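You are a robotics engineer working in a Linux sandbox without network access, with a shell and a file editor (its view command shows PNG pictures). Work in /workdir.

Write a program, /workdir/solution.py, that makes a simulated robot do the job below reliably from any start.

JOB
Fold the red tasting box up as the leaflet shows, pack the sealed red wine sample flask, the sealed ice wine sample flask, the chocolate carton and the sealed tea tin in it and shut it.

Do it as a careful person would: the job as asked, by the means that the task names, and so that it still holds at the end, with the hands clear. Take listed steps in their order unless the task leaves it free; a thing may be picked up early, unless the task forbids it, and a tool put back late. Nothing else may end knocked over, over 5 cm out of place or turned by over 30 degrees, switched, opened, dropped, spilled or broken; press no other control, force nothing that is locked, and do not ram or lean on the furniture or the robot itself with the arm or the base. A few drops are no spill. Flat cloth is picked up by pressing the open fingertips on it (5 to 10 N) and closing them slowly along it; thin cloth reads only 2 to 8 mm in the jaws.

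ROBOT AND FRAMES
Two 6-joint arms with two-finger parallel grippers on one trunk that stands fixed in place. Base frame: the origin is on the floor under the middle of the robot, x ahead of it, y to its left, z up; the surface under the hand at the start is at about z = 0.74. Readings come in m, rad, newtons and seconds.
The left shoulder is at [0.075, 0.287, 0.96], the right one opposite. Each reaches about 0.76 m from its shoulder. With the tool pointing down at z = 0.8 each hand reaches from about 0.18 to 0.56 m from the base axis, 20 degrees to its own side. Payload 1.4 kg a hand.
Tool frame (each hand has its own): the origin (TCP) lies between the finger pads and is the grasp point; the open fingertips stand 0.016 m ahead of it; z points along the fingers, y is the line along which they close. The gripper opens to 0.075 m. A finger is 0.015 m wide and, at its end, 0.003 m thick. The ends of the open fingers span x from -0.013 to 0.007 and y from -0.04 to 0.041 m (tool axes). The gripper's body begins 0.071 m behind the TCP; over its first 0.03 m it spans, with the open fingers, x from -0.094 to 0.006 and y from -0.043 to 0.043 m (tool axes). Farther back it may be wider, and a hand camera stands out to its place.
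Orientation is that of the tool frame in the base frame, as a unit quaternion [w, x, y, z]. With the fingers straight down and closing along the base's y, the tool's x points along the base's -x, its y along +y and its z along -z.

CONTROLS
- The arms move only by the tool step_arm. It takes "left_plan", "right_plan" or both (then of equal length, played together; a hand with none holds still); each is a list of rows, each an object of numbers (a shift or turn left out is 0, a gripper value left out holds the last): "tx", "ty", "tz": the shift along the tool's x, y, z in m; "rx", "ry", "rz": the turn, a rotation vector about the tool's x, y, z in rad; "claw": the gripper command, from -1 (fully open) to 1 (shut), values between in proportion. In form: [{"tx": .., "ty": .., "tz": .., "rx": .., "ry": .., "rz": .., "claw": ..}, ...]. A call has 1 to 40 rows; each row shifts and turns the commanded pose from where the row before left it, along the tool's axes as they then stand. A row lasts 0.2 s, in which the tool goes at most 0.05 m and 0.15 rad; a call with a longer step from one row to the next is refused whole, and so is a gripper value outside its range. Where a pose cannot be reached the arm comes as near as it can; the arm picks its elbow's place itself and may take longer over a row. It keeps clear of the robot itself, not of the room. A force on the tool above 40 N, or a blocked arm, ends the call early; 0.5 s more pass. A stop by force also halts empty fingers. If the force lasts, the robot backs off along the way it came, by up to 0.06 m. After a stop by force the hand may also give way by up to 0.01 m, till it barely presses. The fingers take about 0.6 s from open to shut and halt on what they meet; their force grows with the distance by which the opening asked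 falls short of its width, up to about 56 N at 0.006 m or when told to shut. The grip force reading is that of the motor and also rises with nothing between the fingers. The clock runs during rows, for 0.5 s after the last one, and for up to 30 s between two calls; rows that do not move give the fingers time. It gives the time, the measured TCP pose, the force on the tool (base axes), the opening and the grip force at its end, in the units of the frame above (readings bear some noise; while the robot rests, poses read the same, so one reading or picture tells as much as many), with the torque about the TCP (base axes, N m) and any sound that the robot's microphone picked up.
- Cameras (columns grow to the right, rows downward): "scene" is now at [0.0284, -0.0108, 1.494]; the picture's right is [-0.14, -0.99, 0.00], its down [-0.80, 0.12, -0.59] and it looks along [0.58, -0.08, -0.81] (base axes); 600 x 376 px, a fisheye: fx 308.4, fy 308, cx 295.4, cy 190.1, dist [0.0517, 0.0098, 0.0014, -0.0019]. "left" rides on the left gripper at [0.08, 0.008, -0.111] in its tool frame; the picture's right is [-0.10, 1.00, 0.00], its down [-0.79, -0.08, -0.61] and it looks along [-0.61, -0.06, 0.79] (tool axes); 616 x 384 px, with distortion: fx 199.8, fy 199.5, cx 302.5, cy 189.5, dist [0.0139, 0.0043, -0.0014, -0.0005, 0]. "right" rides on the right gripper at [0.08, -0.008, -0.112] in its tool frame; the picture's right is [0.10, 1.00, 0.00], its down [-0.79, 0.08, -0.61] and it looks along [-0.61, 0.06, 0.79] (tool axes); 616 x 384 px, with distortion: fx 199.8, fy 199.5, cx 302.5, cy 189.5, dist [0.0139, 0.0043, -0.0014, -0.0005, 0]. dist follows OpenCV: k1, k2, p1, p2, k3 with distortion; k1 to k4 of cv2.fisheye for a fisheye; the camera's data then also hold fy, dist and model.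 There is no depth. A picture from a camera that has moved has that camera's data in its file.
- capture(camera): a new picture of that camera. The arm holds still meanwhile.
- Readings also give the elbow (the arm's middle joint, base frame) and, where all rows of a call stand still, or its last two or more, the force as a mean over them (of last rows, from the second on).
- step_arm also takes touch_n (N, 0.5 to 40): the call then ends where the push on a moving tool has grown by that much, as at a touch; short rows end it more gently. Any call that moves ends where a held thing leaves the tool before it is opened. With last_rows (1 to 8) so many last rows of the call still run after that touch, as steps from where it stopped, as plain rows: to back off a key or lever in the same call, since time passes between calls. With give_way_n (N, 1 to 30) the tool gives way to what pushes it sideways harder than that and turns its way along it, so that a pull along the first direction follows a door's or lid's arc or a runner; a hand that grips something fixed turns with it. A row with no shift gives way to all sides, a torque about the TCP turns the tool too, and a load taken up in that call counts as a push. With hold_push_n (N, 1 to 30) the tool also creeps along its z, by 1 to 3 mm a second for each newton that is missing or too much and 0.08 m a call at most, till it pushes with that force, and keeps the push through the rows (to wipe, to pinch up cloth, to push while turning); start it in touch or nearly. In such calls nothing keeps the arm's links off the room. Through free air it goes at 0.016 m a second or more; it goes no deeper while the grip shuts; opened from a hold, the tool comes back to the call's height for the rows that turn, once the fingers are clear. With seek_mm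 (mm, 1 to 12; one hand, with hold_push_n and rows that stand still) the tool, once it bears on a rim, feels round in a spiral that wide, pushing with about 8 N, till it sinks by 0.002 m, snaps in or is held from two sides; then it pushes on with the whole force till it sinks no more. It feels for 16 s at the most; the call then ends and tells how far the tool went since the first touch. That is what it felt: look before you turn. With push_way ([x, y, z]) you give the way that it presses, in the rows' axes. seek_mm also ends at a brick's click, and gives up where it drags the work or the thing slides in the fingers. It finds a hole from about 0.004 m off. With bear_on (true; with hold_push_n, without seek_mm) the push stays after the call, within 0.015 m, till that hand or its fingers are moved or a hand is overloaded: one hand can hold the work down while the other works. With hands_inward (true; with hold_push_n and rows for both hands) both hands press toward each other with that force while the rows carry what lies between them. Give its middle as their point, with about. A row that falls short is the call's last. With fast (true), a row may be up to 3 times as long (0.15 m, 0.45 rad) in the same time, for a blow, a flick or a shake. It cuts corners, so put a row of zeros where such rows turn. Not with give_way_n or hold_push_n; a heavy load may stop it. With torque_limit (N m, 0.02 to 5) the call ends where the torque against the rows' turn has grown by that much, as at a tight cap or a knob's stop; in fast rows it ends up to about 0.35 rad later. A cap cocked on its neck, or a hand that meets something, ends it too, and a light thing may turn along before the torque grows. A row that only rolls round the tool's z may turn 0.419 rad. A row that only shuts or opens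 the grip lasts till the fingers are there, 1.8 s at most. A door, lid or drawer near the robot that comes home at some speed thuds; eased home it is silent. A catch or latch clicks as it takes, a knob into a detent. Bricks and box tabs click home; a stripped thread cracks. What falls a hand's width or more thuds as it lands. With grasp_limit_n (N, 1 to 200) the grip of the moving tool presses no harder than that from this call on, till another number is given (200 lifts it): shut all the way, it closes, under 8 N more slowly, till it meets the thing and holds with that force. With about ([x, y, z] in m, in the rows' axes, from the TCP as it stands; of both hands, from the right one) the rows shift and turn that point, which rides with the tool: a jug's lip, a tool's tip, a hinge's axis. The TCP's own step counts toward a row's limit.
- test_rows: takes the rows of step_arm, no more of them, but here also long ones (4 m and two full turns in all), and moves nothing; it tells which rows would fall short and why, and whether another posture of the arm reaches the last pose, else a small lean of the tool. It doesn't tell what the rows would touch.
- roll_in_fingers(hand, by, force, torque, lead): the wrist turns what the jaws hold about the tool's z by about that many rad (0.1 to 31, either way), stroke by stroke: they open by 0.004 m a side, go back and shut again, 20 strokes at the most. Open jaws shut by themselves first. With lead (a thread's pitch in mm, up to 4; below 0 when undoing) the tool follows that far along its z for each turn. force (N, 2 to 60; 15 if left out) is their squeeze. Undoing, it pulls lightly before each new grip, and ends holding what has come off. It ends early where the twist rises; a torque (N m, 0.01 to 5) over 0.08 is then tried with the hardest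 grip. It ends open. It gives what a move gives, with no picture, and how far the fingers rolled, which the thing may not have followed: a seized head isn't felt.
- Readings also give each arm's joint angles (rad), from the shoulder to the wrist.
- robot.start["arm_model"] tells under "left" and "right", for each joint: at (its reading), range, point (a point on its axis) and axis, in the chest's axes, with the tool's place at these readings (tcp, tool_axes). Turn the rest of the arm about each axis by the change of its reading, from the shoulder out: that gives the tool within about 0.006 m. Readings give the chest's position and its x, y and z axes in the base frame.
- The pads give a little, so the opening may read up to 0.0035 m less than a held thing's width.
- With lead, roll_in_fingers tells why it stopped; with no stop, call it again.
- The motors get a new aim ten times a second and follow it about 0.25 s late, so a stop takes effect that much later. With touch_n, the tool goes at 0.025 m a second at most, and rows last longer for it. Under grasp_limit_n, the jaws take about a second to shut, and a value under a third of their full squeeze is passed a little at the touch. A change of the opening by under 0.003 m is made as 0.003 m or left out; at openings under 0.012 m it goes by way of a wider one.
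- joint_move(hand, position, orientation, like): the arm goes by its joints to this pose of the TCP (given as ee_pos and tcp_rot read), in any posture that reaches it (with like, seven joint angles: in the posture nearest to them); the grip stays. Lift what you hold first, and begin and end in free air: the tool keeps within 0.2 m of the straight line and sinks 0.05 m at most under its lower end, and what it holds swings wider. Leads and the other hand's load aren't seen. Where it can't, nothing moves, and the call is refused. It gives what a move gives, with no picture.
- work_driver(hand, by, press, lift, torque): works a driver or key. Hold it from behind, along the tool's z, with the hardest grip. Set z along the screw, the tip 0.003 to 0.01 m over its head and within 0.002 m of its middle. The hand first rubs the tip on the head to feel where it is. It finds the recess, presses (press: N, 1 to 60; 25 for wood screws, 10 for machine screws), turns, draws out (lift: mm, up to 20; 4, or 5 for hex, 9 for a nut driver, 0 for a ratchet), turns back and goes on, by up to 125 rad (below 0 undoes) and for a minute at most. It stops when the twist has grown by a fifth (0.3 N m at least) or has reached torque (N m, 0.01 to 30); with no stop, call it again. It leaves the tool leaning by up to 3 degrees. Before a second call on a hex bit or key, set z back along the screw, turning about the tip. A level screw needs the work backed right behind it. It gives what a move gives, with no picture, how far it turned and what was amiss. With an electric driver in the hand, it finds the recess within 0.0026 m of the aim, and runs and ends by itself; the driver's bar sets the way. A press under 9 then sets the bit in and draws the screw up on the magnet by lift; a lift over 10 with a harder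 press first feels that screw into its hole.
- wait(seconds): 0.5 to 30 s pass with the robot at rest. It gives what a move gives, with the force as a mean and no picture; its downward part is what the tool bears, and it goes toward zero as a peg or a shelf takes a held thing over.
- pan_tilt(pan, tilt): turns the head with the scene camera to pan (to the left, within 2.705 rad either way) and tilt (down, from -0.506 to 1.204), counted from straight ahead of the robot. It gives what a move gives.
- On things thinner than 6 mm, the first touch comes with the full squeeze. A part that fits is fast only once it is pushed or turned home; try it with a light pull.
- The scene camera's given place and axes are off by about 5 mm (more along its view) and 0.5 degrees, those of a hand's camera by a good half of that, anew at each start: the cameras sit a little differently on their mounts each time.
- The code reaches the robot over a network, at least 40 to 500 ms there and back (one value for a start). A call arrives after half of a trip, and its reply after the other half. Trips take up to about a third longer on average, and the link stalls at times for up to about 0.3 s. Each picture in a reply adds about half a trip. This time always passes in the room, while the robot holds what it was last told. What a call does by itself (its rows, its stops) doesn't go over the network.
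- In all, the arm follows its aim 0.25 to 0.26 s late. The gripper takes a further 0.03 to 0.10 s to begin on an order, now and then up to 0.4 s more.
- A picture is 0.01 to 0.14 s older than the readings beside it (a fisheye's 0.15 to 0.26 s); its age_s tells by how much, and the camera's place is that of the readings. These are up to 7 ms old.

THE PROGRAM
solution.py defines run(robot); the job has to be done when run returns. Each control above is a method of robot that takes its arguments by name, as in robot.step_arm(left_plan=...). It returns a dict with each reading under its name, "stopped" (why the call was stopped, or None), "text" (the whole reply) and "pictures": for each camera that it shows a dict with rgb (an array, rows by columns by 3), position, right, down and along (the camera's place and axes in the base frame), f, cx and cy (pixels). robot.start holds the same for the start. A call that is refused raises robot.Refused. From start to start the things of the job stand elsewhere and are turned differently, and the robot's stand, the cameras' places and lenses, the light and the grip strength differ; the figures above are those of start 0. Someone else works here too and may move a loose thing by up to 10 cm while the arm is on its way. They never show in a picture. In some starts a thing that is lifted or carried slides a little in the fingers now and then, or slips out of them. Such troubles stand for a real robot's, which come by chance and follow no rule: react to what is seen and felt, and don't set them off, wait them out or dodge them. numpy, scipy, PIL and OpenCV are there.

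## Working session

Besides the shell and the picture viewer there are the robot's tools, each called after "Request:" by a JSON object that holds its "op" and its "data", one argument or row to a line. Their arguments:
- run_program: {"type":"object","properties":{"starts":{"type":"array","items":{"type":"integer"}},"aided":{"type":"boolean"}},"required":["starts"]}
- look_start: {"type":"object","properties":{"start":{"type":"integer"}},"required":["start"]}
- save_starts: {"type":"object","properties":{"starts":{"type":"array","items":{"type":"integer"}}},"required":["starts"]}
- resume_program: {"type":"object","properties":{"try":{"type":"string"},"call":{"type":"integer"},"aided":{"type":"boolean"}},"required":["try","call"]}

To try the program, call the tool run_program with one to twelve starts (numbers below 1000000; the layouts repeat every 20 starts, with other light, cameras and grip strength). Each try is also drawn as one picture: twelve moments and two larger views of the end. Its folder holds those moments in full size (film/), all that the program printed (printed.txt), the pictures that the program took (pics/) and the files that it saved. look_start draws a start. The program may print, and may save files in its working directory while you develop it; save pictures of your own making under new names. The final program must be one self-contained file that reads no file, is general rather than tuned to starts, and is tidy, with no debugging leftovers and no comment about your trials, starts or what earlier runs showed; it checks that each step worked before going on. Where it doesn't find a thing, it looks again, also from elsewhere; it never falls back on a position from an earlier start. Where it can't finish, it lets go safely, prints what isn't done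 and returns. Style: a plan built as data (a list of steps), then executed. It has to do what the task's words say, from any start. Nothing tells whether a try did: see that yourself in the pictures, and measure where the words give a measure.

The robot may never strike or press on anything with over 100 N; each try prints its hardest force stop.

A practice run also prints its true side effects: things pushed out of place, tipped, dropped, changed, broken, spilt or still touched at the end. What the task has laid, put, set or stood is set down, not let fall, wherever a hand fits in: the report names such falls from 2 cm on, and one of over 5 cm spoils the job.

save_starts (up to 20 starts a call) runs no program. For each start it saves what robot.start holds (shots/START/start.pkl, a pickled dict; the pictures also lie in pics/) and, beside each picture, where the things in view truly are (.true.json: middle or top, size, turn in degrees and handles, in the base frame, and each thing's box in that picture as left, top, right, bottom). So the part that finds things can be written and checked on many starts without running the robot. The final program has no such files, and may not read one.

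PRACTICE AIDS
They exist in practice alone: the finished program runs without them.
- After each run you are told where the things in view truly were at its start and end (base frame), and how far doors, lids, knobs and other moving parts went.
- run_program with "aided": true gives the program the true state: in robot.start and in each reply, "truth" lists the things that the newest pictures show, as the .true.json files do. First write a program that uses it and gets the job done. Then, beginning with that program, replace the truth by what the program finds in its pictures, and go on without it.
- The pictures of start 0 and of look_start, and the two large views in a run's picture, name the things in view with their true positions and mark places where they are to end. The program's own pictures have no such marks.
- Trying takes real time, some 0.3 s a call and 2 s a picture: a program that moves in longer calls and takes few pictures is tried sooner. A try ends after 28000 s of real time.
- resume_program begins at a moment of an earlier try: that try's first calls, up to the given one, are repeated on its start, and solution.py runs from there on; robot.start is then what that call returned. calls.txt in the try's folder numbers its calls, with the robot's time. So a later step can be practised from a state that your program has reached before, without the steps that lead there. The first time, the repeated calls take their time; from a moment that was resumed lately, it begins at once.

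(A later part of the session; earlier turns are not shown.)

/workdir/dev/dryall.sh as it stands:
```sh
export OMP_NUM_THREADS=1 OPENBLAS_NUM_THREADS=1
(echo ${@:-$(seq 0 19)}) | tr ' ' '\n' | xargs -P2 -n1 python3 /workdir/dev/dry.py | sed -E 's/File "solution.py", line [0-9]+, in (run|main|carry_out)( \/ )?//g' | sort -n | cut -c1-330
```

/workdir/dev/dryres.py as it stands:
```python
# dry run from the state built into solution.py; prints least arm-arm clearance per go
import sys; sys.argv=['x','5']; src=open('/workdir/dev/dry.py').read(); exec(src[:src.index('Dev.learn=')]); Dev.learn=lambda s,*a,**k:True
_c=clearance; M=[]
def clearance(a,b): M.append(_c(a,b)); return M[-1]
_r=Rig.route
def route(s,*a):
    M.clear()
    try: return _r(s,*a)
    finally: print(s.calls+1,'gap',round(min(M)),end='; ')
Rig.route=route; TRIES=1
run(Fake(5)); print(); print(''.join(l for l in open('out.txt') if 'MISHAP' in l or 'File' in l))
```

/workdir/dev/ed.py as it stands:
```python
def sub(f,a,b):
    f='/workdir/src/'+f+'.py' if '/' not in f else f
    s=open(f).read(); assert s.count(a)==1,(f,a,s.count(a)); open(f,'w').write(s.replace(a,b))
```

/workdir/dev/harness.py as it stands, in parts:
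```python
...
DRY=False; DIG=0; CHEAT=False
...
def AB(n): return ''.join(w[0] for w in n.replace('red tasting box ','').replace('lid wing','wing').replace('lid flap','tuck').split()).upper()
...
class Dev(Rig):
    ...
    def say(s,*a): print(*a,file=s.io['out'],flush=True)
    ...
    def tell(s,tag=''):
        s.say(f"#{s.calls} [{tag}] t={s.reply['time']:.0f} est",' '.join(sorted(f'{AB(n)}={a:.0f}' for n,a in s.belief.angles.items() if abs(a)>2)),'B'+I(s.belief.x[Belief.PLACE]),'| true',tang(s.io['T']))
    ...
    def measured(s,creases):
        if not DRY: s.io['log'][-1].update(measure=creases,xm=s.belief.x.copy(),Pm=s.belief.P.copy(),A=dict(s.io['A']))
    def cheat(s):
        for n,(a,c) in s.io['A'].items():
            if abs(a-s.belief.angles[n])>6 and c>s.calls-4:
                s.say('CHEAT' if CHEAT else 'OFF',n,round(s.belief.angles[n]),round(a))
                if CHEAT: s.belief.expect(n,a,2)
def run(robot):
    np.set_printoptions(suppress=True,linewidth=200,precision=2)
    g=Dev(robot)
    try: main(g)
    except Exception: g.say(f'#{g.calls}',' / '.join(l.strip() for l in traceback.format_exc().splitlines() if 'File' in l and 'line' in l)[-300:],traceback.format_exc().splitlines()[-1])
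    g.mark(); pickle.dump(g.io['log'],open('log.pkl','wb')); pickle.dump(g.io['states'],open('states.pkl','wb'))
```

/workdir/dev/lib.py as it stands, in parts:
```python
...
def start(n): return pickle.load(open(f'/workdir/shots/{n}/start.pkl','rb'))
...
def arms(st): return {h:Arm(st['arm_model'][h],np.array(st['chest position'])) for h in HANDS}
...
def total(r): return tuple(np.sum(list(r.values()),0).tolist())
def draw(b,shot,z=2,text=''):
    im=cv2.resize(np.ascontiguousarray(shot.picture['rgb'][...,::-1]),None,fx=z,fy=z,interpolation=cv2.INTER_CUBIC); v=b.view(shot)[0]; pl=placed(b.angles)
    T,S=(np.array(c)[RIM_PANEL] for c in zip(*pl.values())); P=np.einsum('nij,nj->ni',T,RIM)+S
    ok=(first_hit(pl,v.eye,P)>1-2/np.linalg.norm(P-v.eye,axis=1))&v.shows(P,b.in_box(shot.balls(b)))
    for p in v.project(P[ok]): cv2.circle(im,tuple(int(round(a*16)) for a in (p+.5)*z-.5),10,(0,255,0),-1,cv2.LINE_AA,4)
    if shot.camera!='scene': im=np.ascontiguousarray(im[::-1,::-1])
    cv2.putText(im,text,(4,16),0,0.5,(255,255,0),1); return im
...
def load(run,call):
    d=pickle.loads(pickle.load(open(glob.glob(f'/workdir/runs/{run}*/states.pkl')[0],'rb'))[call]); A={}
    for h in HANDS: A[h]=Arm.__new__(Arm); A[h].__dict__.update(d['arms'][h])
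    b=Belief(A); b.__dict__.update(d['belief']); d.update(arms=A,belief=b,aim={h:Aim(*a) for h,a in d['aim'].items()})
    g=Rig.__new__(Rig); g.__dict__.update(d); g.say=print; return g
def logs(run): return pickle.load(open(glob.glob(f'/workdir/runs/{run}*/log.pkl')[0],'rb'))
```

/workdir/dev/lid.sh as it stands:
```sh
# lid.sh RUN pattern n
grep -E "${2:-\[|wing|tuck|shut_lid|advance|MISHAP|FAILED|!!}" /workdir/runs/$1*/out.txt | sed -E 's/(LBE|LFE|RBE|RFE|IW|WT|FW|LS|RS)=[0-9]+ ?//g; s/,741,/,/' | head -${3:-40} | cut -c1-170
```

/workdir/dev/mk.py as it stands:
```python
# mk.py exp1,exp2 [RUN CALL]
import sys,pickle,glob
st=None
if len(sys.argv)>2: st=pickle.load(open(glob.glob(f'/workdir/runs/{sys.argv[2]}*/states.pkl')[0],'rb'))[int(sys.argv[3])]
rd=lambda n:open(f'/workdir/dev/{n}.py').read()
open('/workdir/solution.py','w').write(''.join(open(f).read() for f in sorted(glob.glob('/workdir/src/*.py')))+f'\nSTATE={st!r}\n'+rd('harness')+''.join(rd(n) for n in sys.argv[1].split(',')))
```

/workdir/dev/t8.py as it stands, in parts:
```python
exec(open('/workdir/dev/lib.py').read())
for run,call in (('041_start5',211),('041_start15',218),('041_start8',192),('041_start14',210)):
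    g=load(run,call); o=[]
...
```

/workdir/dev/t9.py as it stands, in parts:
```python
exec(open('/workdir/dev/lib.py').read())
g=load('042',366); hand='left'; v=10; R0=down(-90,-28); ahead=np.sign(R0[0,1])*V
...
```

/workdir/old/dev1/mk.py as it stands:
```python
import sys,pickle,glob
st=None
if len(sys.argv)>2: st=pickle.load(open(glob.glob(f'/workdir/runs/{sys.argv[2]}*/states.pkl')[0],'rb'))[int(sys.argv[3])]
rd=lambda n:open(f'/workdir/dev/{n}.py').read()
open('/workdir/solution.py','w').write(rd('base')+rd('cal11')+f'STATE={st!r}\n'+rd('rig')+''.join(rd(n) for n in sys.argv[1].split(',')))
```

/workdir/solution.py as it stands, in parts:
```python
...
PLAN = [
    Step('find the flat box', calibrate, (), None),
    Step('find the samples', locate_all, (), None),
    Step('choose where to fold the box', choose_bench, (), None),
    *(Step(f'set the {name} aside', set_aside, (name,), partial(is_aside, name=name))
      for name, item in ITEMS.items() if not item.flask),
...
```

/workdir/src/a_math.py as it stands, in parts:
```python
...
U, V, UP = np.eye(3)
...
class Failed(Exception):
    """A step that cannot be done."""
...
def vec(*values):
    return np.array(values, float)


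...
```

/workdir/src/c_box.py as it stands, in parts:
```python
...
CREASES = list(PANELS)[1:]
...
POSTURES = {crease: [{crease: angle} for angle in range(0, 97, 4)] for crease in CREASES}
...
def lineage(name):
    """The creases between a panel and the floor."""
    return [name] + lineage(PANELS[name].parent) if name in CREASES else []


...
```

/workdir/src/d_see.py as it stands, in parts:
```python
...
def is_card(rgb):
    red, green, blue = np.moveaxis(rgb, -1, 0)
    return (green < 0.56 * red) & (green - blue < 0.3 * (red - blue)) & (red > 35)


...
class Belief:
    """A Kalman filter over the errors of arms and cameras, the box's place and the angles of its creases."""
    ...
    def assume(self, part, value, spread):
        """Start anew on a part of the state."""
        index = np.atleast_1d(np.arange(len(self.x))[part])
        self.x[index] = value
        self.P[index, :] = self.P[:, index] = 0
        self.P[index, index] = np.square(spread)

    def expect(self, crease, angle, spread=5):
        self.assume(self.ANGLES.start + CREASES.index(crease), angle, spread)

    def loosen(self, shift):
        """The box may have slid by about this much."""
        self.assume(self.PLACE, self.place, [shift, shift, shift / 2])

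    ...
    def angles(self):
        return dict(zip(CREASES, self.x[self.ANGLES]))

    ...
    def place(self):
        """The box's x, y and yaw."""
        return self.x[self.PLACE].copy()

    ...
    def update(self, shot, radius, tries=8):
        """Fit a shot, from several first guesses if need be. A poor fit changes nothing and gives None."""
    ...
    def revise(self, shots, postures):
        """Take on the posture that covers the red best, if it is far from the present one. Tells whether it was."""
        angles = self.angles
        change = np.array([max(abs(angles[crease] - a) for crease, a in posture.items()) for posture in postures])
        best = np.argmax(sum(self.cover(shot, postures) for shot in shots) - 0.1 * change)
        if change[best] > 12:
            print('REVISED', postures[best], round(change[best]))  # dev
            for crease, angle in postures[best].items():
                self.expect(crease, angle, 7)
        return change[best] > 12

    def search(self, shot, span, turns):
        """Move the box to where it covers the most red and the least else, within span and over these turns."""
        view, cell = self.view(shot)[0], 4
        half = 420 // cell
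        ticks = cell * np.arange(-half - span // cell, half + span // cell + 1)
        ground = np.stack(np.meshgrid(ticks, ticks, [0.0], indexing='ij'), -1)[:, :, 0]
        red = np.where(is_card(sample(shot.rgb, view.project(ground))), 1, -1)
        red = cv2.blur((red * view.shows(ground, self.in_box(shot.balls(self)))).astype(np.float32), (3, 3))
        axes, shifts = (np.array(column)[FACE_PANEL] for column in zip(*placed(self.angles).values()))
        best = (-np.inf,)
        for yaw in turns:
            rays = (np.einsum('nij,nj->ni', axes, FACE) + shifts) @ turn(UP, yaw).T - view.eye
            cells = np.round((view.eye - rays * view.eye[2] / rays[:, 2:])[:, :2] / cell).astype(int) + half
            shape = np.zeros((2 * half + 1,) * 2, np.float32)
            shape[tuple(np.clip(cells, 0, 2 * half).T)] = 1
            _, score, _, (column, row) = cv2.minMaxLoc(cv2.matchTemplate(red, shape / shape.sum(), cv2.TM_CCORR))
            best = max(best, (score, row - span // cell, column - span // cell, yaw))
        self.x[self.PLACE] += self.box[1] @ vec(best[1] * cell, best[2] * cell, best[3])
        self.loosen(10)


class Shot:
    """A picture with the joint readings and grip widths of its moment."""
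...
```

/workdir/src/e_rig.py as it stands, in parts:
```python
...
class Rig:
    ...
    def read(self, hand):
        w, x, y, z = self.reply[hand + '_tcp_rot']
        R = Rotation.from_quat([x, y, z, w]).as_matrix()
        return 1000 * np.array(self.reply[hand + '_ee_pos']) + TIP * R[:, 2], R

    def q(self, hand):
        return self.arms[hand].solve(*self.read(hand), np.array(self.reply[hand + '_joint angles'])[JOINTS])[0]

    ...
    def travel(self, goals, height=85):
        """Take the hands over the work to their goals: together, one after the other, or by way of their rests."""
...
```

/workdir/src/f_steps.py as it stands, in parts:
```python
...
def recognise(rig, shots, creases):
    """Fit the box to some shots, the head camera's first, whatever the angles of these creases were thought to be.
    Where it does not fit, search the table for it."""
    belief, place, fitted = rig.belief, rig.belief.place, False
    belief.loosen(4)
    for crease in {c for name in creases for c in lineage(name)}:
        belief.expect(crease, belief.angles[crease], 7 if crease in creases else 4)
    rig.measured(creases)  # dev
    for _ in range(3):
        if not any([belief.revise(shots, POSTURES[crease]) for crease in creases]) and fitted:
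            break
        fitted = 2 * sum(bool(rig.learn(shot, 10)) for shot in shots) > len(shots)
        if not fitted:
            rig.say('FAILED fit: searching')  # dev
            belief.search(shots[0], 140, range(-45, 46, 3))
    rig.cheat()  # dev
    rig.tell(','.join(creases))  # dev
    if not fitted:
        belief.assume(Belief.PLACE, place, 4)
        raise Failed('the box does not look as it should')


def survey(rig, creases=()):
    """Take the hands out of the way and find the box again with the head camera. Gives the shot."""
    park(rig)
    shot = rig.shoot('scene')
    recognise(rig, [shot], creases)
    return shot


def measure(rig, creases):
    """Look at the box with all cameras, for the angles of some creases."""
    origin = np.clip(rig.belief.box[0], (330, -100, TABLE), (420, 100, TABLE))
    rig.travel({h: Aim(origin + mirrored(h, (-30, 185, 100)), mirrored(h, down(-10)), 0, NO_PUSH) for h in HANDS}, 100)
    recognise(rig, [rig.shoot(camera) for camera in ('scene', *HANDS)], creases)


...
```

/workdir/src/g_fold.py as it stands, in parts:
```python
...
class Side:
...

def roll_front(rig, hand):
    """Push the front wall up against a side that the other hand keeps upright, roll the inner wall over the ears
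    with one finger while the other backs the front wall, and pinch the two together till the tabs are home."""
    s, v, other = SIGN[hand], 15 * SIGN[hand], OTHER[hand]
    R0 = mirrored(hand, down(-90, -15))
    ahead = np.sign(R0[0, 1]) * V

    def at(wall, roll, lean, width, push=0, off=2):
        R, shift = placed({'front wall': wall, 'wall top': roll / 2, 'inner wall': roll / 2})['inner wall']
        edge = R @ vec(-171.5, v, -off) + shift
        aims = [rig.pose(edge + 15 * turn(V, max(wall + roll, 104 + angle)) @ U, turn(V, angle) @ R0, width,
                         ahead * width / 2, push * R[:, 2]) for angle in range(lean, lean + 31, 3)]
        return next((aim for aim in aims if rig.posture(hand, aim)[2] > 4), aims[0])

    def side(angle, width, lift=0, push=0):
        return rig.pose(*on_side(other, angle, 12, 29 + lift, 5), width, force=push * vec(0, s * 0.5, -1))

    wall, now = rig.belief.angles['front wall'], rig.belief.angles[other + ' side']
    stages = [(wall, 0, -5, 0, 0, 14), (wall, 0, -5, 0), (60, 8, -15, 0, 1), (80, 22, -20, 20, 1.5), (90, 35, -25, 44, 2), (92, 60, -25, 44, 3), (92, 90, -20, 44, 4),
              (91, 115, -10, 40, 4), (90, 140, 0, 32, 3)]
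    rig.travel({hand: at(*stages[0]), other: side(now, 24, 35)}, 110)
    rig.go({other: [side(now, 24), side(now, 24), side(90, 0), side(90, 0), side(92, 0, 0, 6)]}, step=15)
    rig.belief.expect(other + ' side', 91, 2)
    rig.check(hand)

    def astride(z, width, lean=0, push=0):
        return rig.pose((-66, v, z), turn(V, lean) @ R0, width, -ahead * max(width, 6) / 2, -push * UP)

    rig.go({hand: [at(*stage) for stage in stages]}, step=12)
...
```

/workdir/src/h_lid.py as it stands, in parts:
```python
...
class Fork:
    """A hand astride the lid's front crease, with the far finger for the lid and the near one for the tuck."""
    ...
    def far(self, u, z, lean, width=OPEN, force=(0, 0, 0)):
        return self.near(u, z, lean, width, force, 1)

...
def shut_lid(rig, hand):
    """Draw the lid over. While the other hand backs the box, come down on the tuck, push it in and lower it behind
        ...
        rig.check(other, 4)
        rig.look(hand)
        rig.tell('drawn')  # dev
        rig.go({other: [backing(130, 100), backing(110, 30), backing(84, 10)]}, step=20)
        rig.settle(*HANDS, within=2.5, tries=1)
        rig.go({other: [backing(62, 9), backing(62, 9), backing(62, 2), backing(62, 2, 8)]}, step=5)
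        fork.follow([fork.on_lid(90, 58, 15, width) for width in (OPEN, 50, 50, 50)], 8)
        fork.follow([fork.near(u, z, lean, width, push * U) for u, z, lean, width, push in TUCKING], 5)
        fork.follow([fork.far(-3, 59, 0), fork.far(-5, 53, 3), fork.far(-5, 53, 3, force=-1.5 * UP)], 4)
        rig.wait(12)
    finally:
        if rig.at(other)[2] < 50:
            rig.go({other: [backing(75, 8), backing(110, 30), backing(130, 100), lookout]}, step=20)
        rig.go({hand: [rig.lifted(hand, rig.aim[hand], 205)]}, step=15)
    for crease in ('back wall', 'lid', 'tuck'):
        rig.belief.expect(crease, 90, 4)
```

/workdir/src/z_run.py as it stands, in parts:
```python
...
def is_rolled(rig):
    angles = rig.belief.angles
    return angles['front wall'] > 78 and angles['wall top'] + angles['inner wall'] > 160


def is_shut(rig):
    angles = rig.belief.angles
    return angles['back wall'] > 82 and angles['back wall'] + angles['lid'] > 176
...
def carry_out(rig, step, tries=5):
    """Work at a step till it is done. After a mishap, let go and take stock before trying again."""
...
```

```bash
cd /workdir; python3 - <<'EOF'
exec(open('dev/ed.py').read())
sub('d_see',"            print('REVISED', postures[best], round(change[best]))  # dev\n","")
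sub('/workdir/dev/harness.py',"    g=Dev(robot)\n","""    g=Dev(robot); _rv=Belief.revise
    def rv(b,*a):
        A=b.angles; r=not DRY and _rv(b,*a)
        if r: g.say(f'#{g.calls} REVISED',*(f'{AB(n)} {A[n]:.0f}->{x:.0f}' for n,x in b.angles.items() if x!=A[n]))
        return r
    Belief.revise=rv
""")
EOF
cat > /tmp/s6.py <<'EOF'
exec(open('/workdir/dev/lib.py').read())
class G:
    belief=Belief(arms(start(5))); measured=cheat=tell=lambda *a:0; say=lambda s,*a:print(*a,end=' ')
    def learn(s,sh,r): return s.belief.update(sh,r)
g=G(); b=g.belief
def rec(ls,x,P,cs,shift=0):
    b.x,b.P=x.copy(),P.copy(); b.x[60:63]+=shift; t=time.time()
    try: recognise(g,[Shot(*l['shot']) for l in ls],cs)
    except Failed: return 'FAIL'
    return [round(b.angles[c]) for c in lineage(cs[-1])],b.place.round().tolist(),round(time.time()-t,1)
for r in ('044','045'):
    l=[l for l in logs(r) if l['shot'][0]=='scene'][0]; print(r,rec([l],l['x'],l['P'],['lid','tuck']))
for r in ('042','043'):
    L=logs(r); i=[i for i,l in enumerate(L) if l.get('measure')][-1] if r=='043' else [i for i,l in enumerate(L) if l['shot'][0]=='scene' and l['call']>379][0]
    print(r,rec(L[i-2:i+1] if r=='043' else [L[i]],L[i]['x'],L[i]['P'],['lid','tuck']))
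L=logs('041_start15'); M=[i for i,l in enumerate(L) if l.get('measure')]
for i,j in zip(M,M[1:]):
    l=L[i]; ls=L[i-2:i+1]; c0=l['measure'][0]; c=L[j]['measure'][0]; x=L[i+1]['x'].copy(); k=63+CREASES.index(c); x[k]=L[j]['xm'][k]
    print(c0,round(l['A'][c0][0]),rec(ls,l['xm'],l['Pm'],[c0]),'moved',rec(ls,l['xm'],l['Pm'],[c0],vec(40,-50,12))[:2],'| missed',round(l['A'].get(c,[0])[0]),rec(ls,x,l['Pm'],[c])[0])
EOF
python3 /tmp/s6.py | sed 's/FAILED fit: searching/S/g'
```

```text
044 ([65, 30, 54], [335.0, 8.0, 0.0], 3.4)
045 ([65, 25, 59], [334.0, 6.0, -2.0], 3.4)
042 ([62, 40, 58], [357.0, -11.0, -7.0], 3.4)
S S S 043 FAIL
S right side 82 ([81], [417.0, 38.0, 29.0], 1.0) moved ([81], [417.0, 38.0, 29.0]) | missed 0 [0]
left side 82 ([82], [374.0, -5.0, -0.0], 0.7) moved ([82], [376.0, -7.0, -0.0]) | missed -1 [0, 82]
S left back ear 88 ([89, 82], [374.0, -4.0, -0.0], 0.6) moved ([89, 82], [374.0, -4.0, -0.0]) | missed -1 [-1, 82]
S left front ear 44 ([44, 83], [373.0, -4.0, -0.0], 0.7) moved ([44, 83], [373.0, -4.0, -0.0]) | missed 44 [44, 83]
left front ear 86 ([87, 82], [373.0, -4.0, -1.0], 0.7) moved ([87, 82], [375.0, -6.0, -0.0]) | missed -1 [-1, 82]
S right back ear 86 ([86, 82], [372.0, -6.0, -0.0], 0.7) moved ([87, 82], [372.0, -6.0, -0.0]) | missed -1 [-1, 82]
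S right front ear 47 ([48, 83], [371.0, -6.0, 0.0], 0.7) moved ([48, 83], [371.0, -6.0, 0.0]) | missed 47 [48, 83]
S right front ear 87 ([88, 82], [370.0, -6.0, -0.0], 0.7) moved ([88, 82], [370.0, -6.0, -0.0]) | missed 1 [0]
front wall 38 ([38], [379.0, -6.0, -0.0], 0.7) moved ([38], [380.0, -7.0, 0.0]) | missed 0 [0]
back wall 32 ([31], [352.0, 4.0, 1.0], 1.0) moved ([31], [354.0, 3.0, 1.0]) | missed 0 [2, 0, 31]
S S S left wing 83 ([82, 16, 35], [343.0, -1.0, -1.0], 1.6) moved FA | missed 0 [0, 16, 35]
S S S right wing 86 ([85, 16, 36], [343.0, -1.0, -1.0], 1.6) moved FA | missed -1 [-2, 17, 36]
```

```bash
cd /workdir; python3 - <<'EOF'
exec(open('dev/ed.py').read())
s=open('src/f_steps.py').read()
a=s.index("    belief, place, fitted"); b=s.index("def survey(")
s=s[:a]+'''    belief = rig.belief

    def revise():
        return any([belief.revise(shots, POSTURES[crease]) for crease in creases])

    def fit():
        return 2 * sum(bool(rig.learn(shot, 10)) for shot in shots) > len(shots)

    belief.loosen(4)
    for crease in {c for name in creases for c in lineage(name)}:
        belief.expect(crease, belief.angles[crease], 7 if crease in creases else 4)
    rig.measured(creases)  # dev
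    x, P = belief.x.copy(), belief.P.copy()
    for searches in range(3):
        for k in range(searches):
            rig.say('FAILED fit: searching')  # dev
            if k:
                revise()
            belief.search(shots[0], 140, range(-90, 91, 3))
        revise()
        if fit() and (not revise() or fit()):
            rig.cheat()  # dev
            rig.tell(','.join(creases))  # dev
            return
        belief.x, belief.P = x.copy(), P.copy()
    raise Failed('the box does not look as it should')


'''+s[b:]
open('src/f_steps.py','w').write(s)
EOF
python3 /tmp/s6.py | sed 's/FAILED fit: searching/S/g' | cut -c1-130 | sed -n '1,5p;14,17p'
cat > dev/e12.py <<'EOF'
# repeated tuck insertions with offsets
def main(g):
    _near,_fol=Fork.near,Fork.follow; step=PLAN[-1]
    for off in [(0,0),(5,0),(-5,0),(0,4),(0,-4),None]:
        g.say('# OFFSET',off)
        if not off: Fork.near,Fork.follow=_near,_fol; carry_out(g,step,2); break
        Fork.near=lambda s,u,z,*a,**k:_near(s,u+off[0],z+off[1],*a,**k)
        def fol(s,path,st):
            _fol(s,path,st)
            if st==5: raise Failed('test')
        Fork.follow=fol
        try: shut_lid(g,'left')
        except Failed as e: g.say('#',e)
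        measure(g,step.watch)
EOF
python3 dev/mk.py e9 045 359; python3 dev/dryres.py; python3 dev/mk.py e12 045 359
```

```text
044 ([65, 30, 54], [335.0, 8.0, 0.0], 2.4)
045 ([65, 25, 59], [334.0, 6.0, -2.0], 2.5)
042 ([62, 40, 58], [357.0, -11.0, -7.0], 2.5)
S S S 043 ([85, 17, 48], [321.0, 50.0, 77.0], 12.2)
S right side 82 ([81], [417.0, 38.0, 29.0], 1.0) moved ([81], [417.0, 38.0, 29.0]) | missed 0 [0]
back wall 32 ([31], [352.0, 4.0, 1.0], 1.0) moved ([31], [354.0, 3.0, 1.0]) | missed 0 [2, 0, 31]
S S S left wing 83 ([82, 16, 35], [343.0, -1.0, -1.0], 1.6) moved FA | missed 0 [0, 16, 35]
S S S right wing 86 ([85, 16, 36], [343.0, -1.0, -1.0], 1.6) moved FA | missed -1 [-2, 17, 36]
360 gap 39; 362 gap 125; 363 gap 105; 366 gap 46; 367 gap 33; 368 gap 25; 369 gap 25; 370 gap 21; 372 gap 21; 373 gap 111; 374 gap 131; 
```

Request:
{"op": "resume_program", "data": {
  "try": "045_start5",
  "call": 359,
  "aided": true
}}

```text
start 5: the program ran to its end; ended at 982 s after 88 calls; force stops 0; side effects: none; picture: runs/047_start5/film.png
truly, at the start (base frame, m): red tasting box middle [0.437, 0.126, 0.741], turned -83.0 degrees; sealed red wine sample flask middle [0.378, 0.318, 0.75], turned -91.0 degrees; red tasting box inside top [0.438, 0.126, 0.742], turned -83.0 degrees; sealed ice wine sample flask middle [0.594, 0.33, 0.75], turned -123.0 degrees; chocolate carton middle [0.279, -0.176, 0.75], turned -161.0 degrees; sealed tea tin middle [0.574, -0.07, 0.751], turned -41.0 degrees; red tasting box left front ear middle [0.33, 0.245, 0.741], turned to -0.0 degrees (shut 90.0, open 0.0); red tasting box right front ear middle [0.362, -0.016, 0.741], turned to -0.0 degrees (shut 90.0, open 0.0); red tasting box left side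 middle [0.421, 0.257, 0.741], turned to 0.0 degrees (shut 90.0, open 0.0); red tasting box wall top middle [0.319, 0.111, 0.741], turned to -0.0 degrees (shut 90.0, open 0.0); red tasting box front wall middle [0.347, 0.115, 0.741], turned to -0.0 degrees (shut 90.0, open 0.0); red tasting box inner wall middle [0.291, 0.108, 0.741], turned to -0.0 degrees (shut 90.0, open 0.0); red tasting box right side middle [0.453, -0.005, 0.741], turned to 0.0 degrees (shut 90.0, open 0.0); red tasting box left back ear middle [0.51, 0.268, 0.741], turned to 0.0 degrees (shut 90.0, open 0.0); red tasting box back wall middle [0.527, 0.137, 0.741], turned to -0.0 degrees (shut 90.0, open 0.0); red tasting box right back ear middle [0.542, 0.006, 0.741], turned to 0.0 degrees (shut 90.0, open 0.0)
truly, at the end (base frame, m): red tasting box right side middle [0.327, -0.101, 0.767], turned to 89.6 degrees (shut 90.0, open 0.0); red tasting box right lid wing middle [0.33, -0.097, 0.771], turned to 89.8 degrees (shut 90.0, open 0.0); red tasting box left side middle [0.34, 0.111, 0.767], turned to 89.6 degrees (shut 90.0, open 0.0); red tasting box left lid wing middle [0.343, 0.107, 0.771], turned to 90.2 degrees (shut 90.0, open 0.0); red tasting box right front ear middle [0.266, -0.068, 0.767], turned to 89.6 degrees (shut 90.0, open 0.0); red tasting box wall top middle [0.271, 0.009, 0.793], turned to 92.3 degrees (shut 90.0, open 0.0); red tasting box lid middle [0.339, 0.005, 0.79], turned to 94.6 degrees (shut 90.0, open 0.0); red tasting box inner wall middle [0.274, 0.009, 0.767], turned to 86.9 degrees (shut 90.0, open 0.0); red tasting box front wall middle [0.269, 0.009, 0.767], turned to 89.5 degrees (shut 90.0, open 0.0); red tasting box lid flap middle [0.277,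 0.009, 0.766], turned to 85.2 degrees (shut 90.0, open 0.0); red tasting box back wall middle [0.399, 0.001, 0.767], turned to 87.8 degrees (shut 90.0, open 0.0)
truly, parts that move: red tasting box left front ear turns from 90 (shut) to 0 (open) degrees: -0 at the start, -0 to 89.6 on the way, 89.6 at the end; red tasting box right front ear turns from 90 (shut) to 0 (open) degrees: -0 at the start, -0 to 89.6 on the way, 89.6 at the end; red tasting box left side turns from 90 (shut) to 0 (open) degrees: 0 at the start, 0 to 90.1 on the way, 89.6 at the end; red tasting box wall top turns from 90 (shut) to 0 (open) degrees: -0 at the start, -0 to 92.3 on the way, 92.3 at the end; red tasting box front wall turns from 90 (shut) to 0 (open) degrees: -0 at the start, -0 to 89.5 on the way, 89.5 at the end; red tasting box inner wall turns from 90 (shut) to 0 (open) degrees: -0 at the start, -0 to 86.9 on the way, 86.9 at the end; red tasting box right side turns from 90 (shut) to 0 (open) degrees: 0 at the start, 0 to 89.6 on the way, 89.6 at the end; red tasting box left back ear turns from 90 (shut) to 0 (open) degrees: 0 at the start, 0 to 90 on the way, 89.4 at the end
```

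```bash
cd /workdir; sh dev/lid.sh 047 "OFFSET|follow.* w(5[3-9]|6|75 r [67])|\[lid|MISHAP|File|FAILED|stuck|END|REVISED" 60 | sed -E 's/ r [-0-9,]+ e [-0-9,]+ F [-0-9,]+ w[0-9]+//; s/[LR]W=[0-9]+ //g'
```

```text
# OFFSET (0, 0)
#370 follow l -30,11,61 e -3,1,3 F -2,0,2 w54 | BW=89 L=81 T=100 B345,1,0,0
#376 REVISED BW 91->84 L 46->84
#376 [lid,tuck] t=813 est BW=87 L=82 T=76 B342,3,0 | true BW=87 L=82 T=94 
# OFFSET (5, 0)
#388 follow l -17,10,59 e 5,0,1 F -2,1,1 w54 | BW=89 L=94 T=86 B341,2,-2,0
#394 [lid,tuck] t=856 est BW=89 L=90 T=77 B339,5,-1 | true BW=88 L=94 T=86 
# OFFSET (-5, 0)
#406 follow l -29,10,59 e 3,0,1 F -2,1,0 w54 | BW=89 L=93 T=87 B337,4,-3,0
#412 [lid,tuck] t=898 est BW=89 L=89 T=78 B335,6,-2 | true BW=88 L=94 T=86 
# OFFSET (0, 4)
#423 follow l -21,10,64 e 6,0,1 F 0,0,0 w54 | BW=89 L=92 T=88 
#429 [lid,tuck] t=940 est BW=89 L=90 T=76 B331,8,-3 | true BW=88 L=93 T=87 
# OFFSET (0, -4)
#441 follow l -22,12,57 e 5,2,3 F -1,3,5 w54 | BW=90 L=93 T=87 
#447 [lid,tuck] t=981 est BW=89 L=90 T=77 B331,8,-3 | true BW=88 L=95 T=85 
# OFFSET None
```

```bash
cd /workdir; cat > /tmp/s7.py <<'EOF'
exec(open('/workdir/dev/lib.py').read())
b=Belief(arms(start(5)))
L=logs('041_start15'); M=[i for i,l in enumerate(L) if l.get('measure')]
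for i in M[-3:]:
    l=L[i]; sh=Shot(*L[i-2]['shot'])
    for d in (vec(40,-50,12),vec(-40,60,-20)):
        b.x,b.P=l['xm'].copy(),l['Pm'].copy(); p=b.place; b.x[60:63]+=d; b.search(sh,140,range(-90,91,3)); print(l['measure'],p,b.place,end=' ')
        b.search(sh,140,range(-90,91,3)); print(b.place,[bool(b.update(Shot(*q['shot']),10)) for q in L[i-2:i+1]])
EOF
python3 /tmp/s7.py
```

```text
('left wing',) [342.52  -2.42  -1.06] [522.26 -37.64  88.94] [578.91  -2.69 178.94] [True, False, False]
('left wing',) [342.52  -2.42  -1.06] [350.17  -7.92  -3.06] [492.75  36.52 -90.06] [False, False, False]
('right wing',) [342.57  -0.35  -0.93] [523.04 -39.17  89.07] [587.68  -0.21 176.07] [True, False, False]
('right wing',) [342.57  -0.35  -0.93] [354.1   -7.17   0.07] [350.1   -3.17   0.07] [True, True, True]
('tuck',) [343.61  -0.65  -0.14] [492.4  -23.71  95.86] [530.55  -3.71 179.86] [True, False, False]
('tuck',) [343.61  -0.65  -0.14] [441.94  29.93 -89.14] [ 534.41   -0.68 -179.14] [True, False, False]
```

```bash
cd /workdir; python3 - <<'EOF'
exec(open('dev/ed.py').read())
sub('d_see',"""            _, score, _, (column, row) = cv2.minMaxLoc(cv2.matchTemplate(red, shape / shape.sum(), cv2.TM_CCORR))""","""            shape = cv2.erode(cv2.dilate(shape, np.ones((7, 7))), np.ones((5, 5)))
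            _, score, _, (column, row) = cv2.minMaxLoc(cv2.matchTemplate(red, shape, cv2.TM_CCORR))""")
EOF
python3 /tmp/s7.py; python3 - <<'EOF'
exec(open('/workdir/dev/lib.py').read())
for d in sorted(glob.glob('runs/023_*')+glob.glob('runs/041_*')):
    n=int(d.split('start')[1]); l=pickle.load(open(d+'/log.pkl','rb'))[0]; b=Belief(arms(start(n%20))); sh=Shot(*l['shot'])
    b.assume(b.PLACE,(400,0,0),10); b.search(sh,240,range(-180,180,3)); p=b.place; r=b.update(sh,8); print(n,(p-b.place).round(),total(r),end='; ')
EOF
```

```text
('left wing',) [342.52  -2.42  -1.06] [351.5    2.69  -1.06] [355.43  -1.38  -1.06] [True, True, True]
('left wing',) [342.52  -2.42  -1.06] [362.8   -8.5   -3.06] [355.03  -4.08  -0.06] [True, True, True]
('right wing',) [342.57  -0.35  -0.93] [356.12   1.53   2.07] [360.26  -2.32  -0.93] [True, True, True]
('right wing',) [342.57  -0.35  -0.93] [380.81  -4.53  -2.93] [356.84  -3.31   0.07] [True, True, True]
('tuck',) [343.61  -0.65  -0.14] [401.15   2.08   2.86] [393.35  -2.31  -0.14] [True, True, True]
('tuck',) [343.61  -0.65  -0.14] [424.41  -6.25  -2.14] [388.58  -0.91   0.86] [True, True, True]
100 [ 9.  1. -1.] (251, 251); 101 [3. 2. 1.] (339, 337); 104 [-3. -2.  0.] (342, 340); 105 [-2.  1. -1.] (340, 340); 109 [2. 0. 1.] (299, 292); 113 [-4.  3. -0.] (343, 339); 114 [-6. -2.  1.] (343, 337); 115 [-3. -2.  0.] (342, 313); 117 [ 3.  1. -0.] (231, 230); 118 [-2.  4.  0.] (310, 308); 0 [ 5.  3. -2.] (248, 248); 14 [ 3.  3. -1.] (343, 337); 15 [-8.  1.  1.] (342, 312); 5 [ 7.  0. -1.] (340, 338); 8 [ 9.  1. -1.] (342, 342); 
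```

```bash
cd /workdir; python3 - <<'EOF'
exec(open('/workdir/dev/lib.py').read())
L=logs('041_start15'); i=[i for i,l in enumerate(L) if l.get('measure')][-1]; l=L[i]; b=Belief(arms(start(5))); b.x=l['xm'].copy(); sh=Shot(*L[i-2]['shot'])
im=draw(b,sh,2)[150:510,420:780]; m=cv2.resize((is_card(sh.rgb)*255).astype(np.uint8),None,fx=2,fy=2)[150:510,420:780]
cv2.imwrite('/workdir/view/a.jpg',np.hstack([im,np.dstack([m]*3)]))
EOF
```

```text
(no output)
```

View /workdir/view/a.jpg

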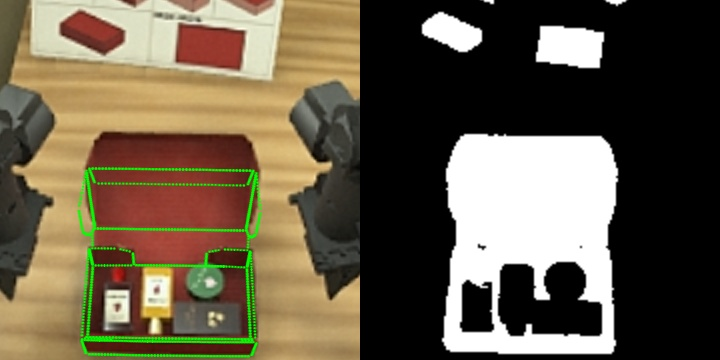

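```bash
cd /workdir; python3 - <<'EOF'
exec(open('dev/ed.py').read())
s=open('src/g_fold.py').read()
a=s.index("    wall, now = rig.belief.angles['front wall']"); b=s.index("    rig.travel({hand: at(*stages[0])")
s=s[:a]+'''    angles = rig.belief.angles
    wall, roll, now = angles['front wall'], angles['wall top'] + angles['inner wall'], angles[other + ' side']
    first = sum(w + r < wall + roll + 15 for w, r, *_ in ROLLING[1:-1])
    stages = [(wall, roll, *ROLLING[first][2:4], 0, off) for off in (14, 2)]
    stages += [(max(w, wall), max(r, roll), *how) for w, r, *how in ROLLING[first + 1:]]
'''+s[b:]
s=s.replace("def roll_front(","""# The stages of the roll: the front wall's angle, the inner wall's to it, the hand's lean, the grip's width, the push.
ROLLING = [(0, 0, -5, 0, 0), (60, 8, -15, 0, 1), (80, 22, -20, 20, 1.5), (90, 35, -25, 44, 2), (92, 60, -25, 44, 3),
           (92, 90, -20, 44, 4), (91, 115, -10, 40, 4), (90, 140, 0, 32, 3)]


def roll_front(""")
open('src/g_fold.py','w').write(s)
sub('h_lid',"fork.far(-5, 53, 3), fork.far(-5, 53, 3, force=-1.5 * UP)","fork.far(-5, 54, 3), fork.far(-5, 54, 3, force=-UP)")
EOF
python3 dev/mk.py e9; sh dev/dryall.sh 0 3
```

```text
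0 course [298. -33.  14.] [322. -46.   7.] [345. -60.   0.] cost 2.2 gaps [15. 32. 57. 66. 79.] 12 sim s 638
3 course [403. -71.   0.] [384. -80.   0.] [365. -90.   0.] cost 1.8 gaps [ 6. 10. 16. 19. 25.] 102 sim s 612
```

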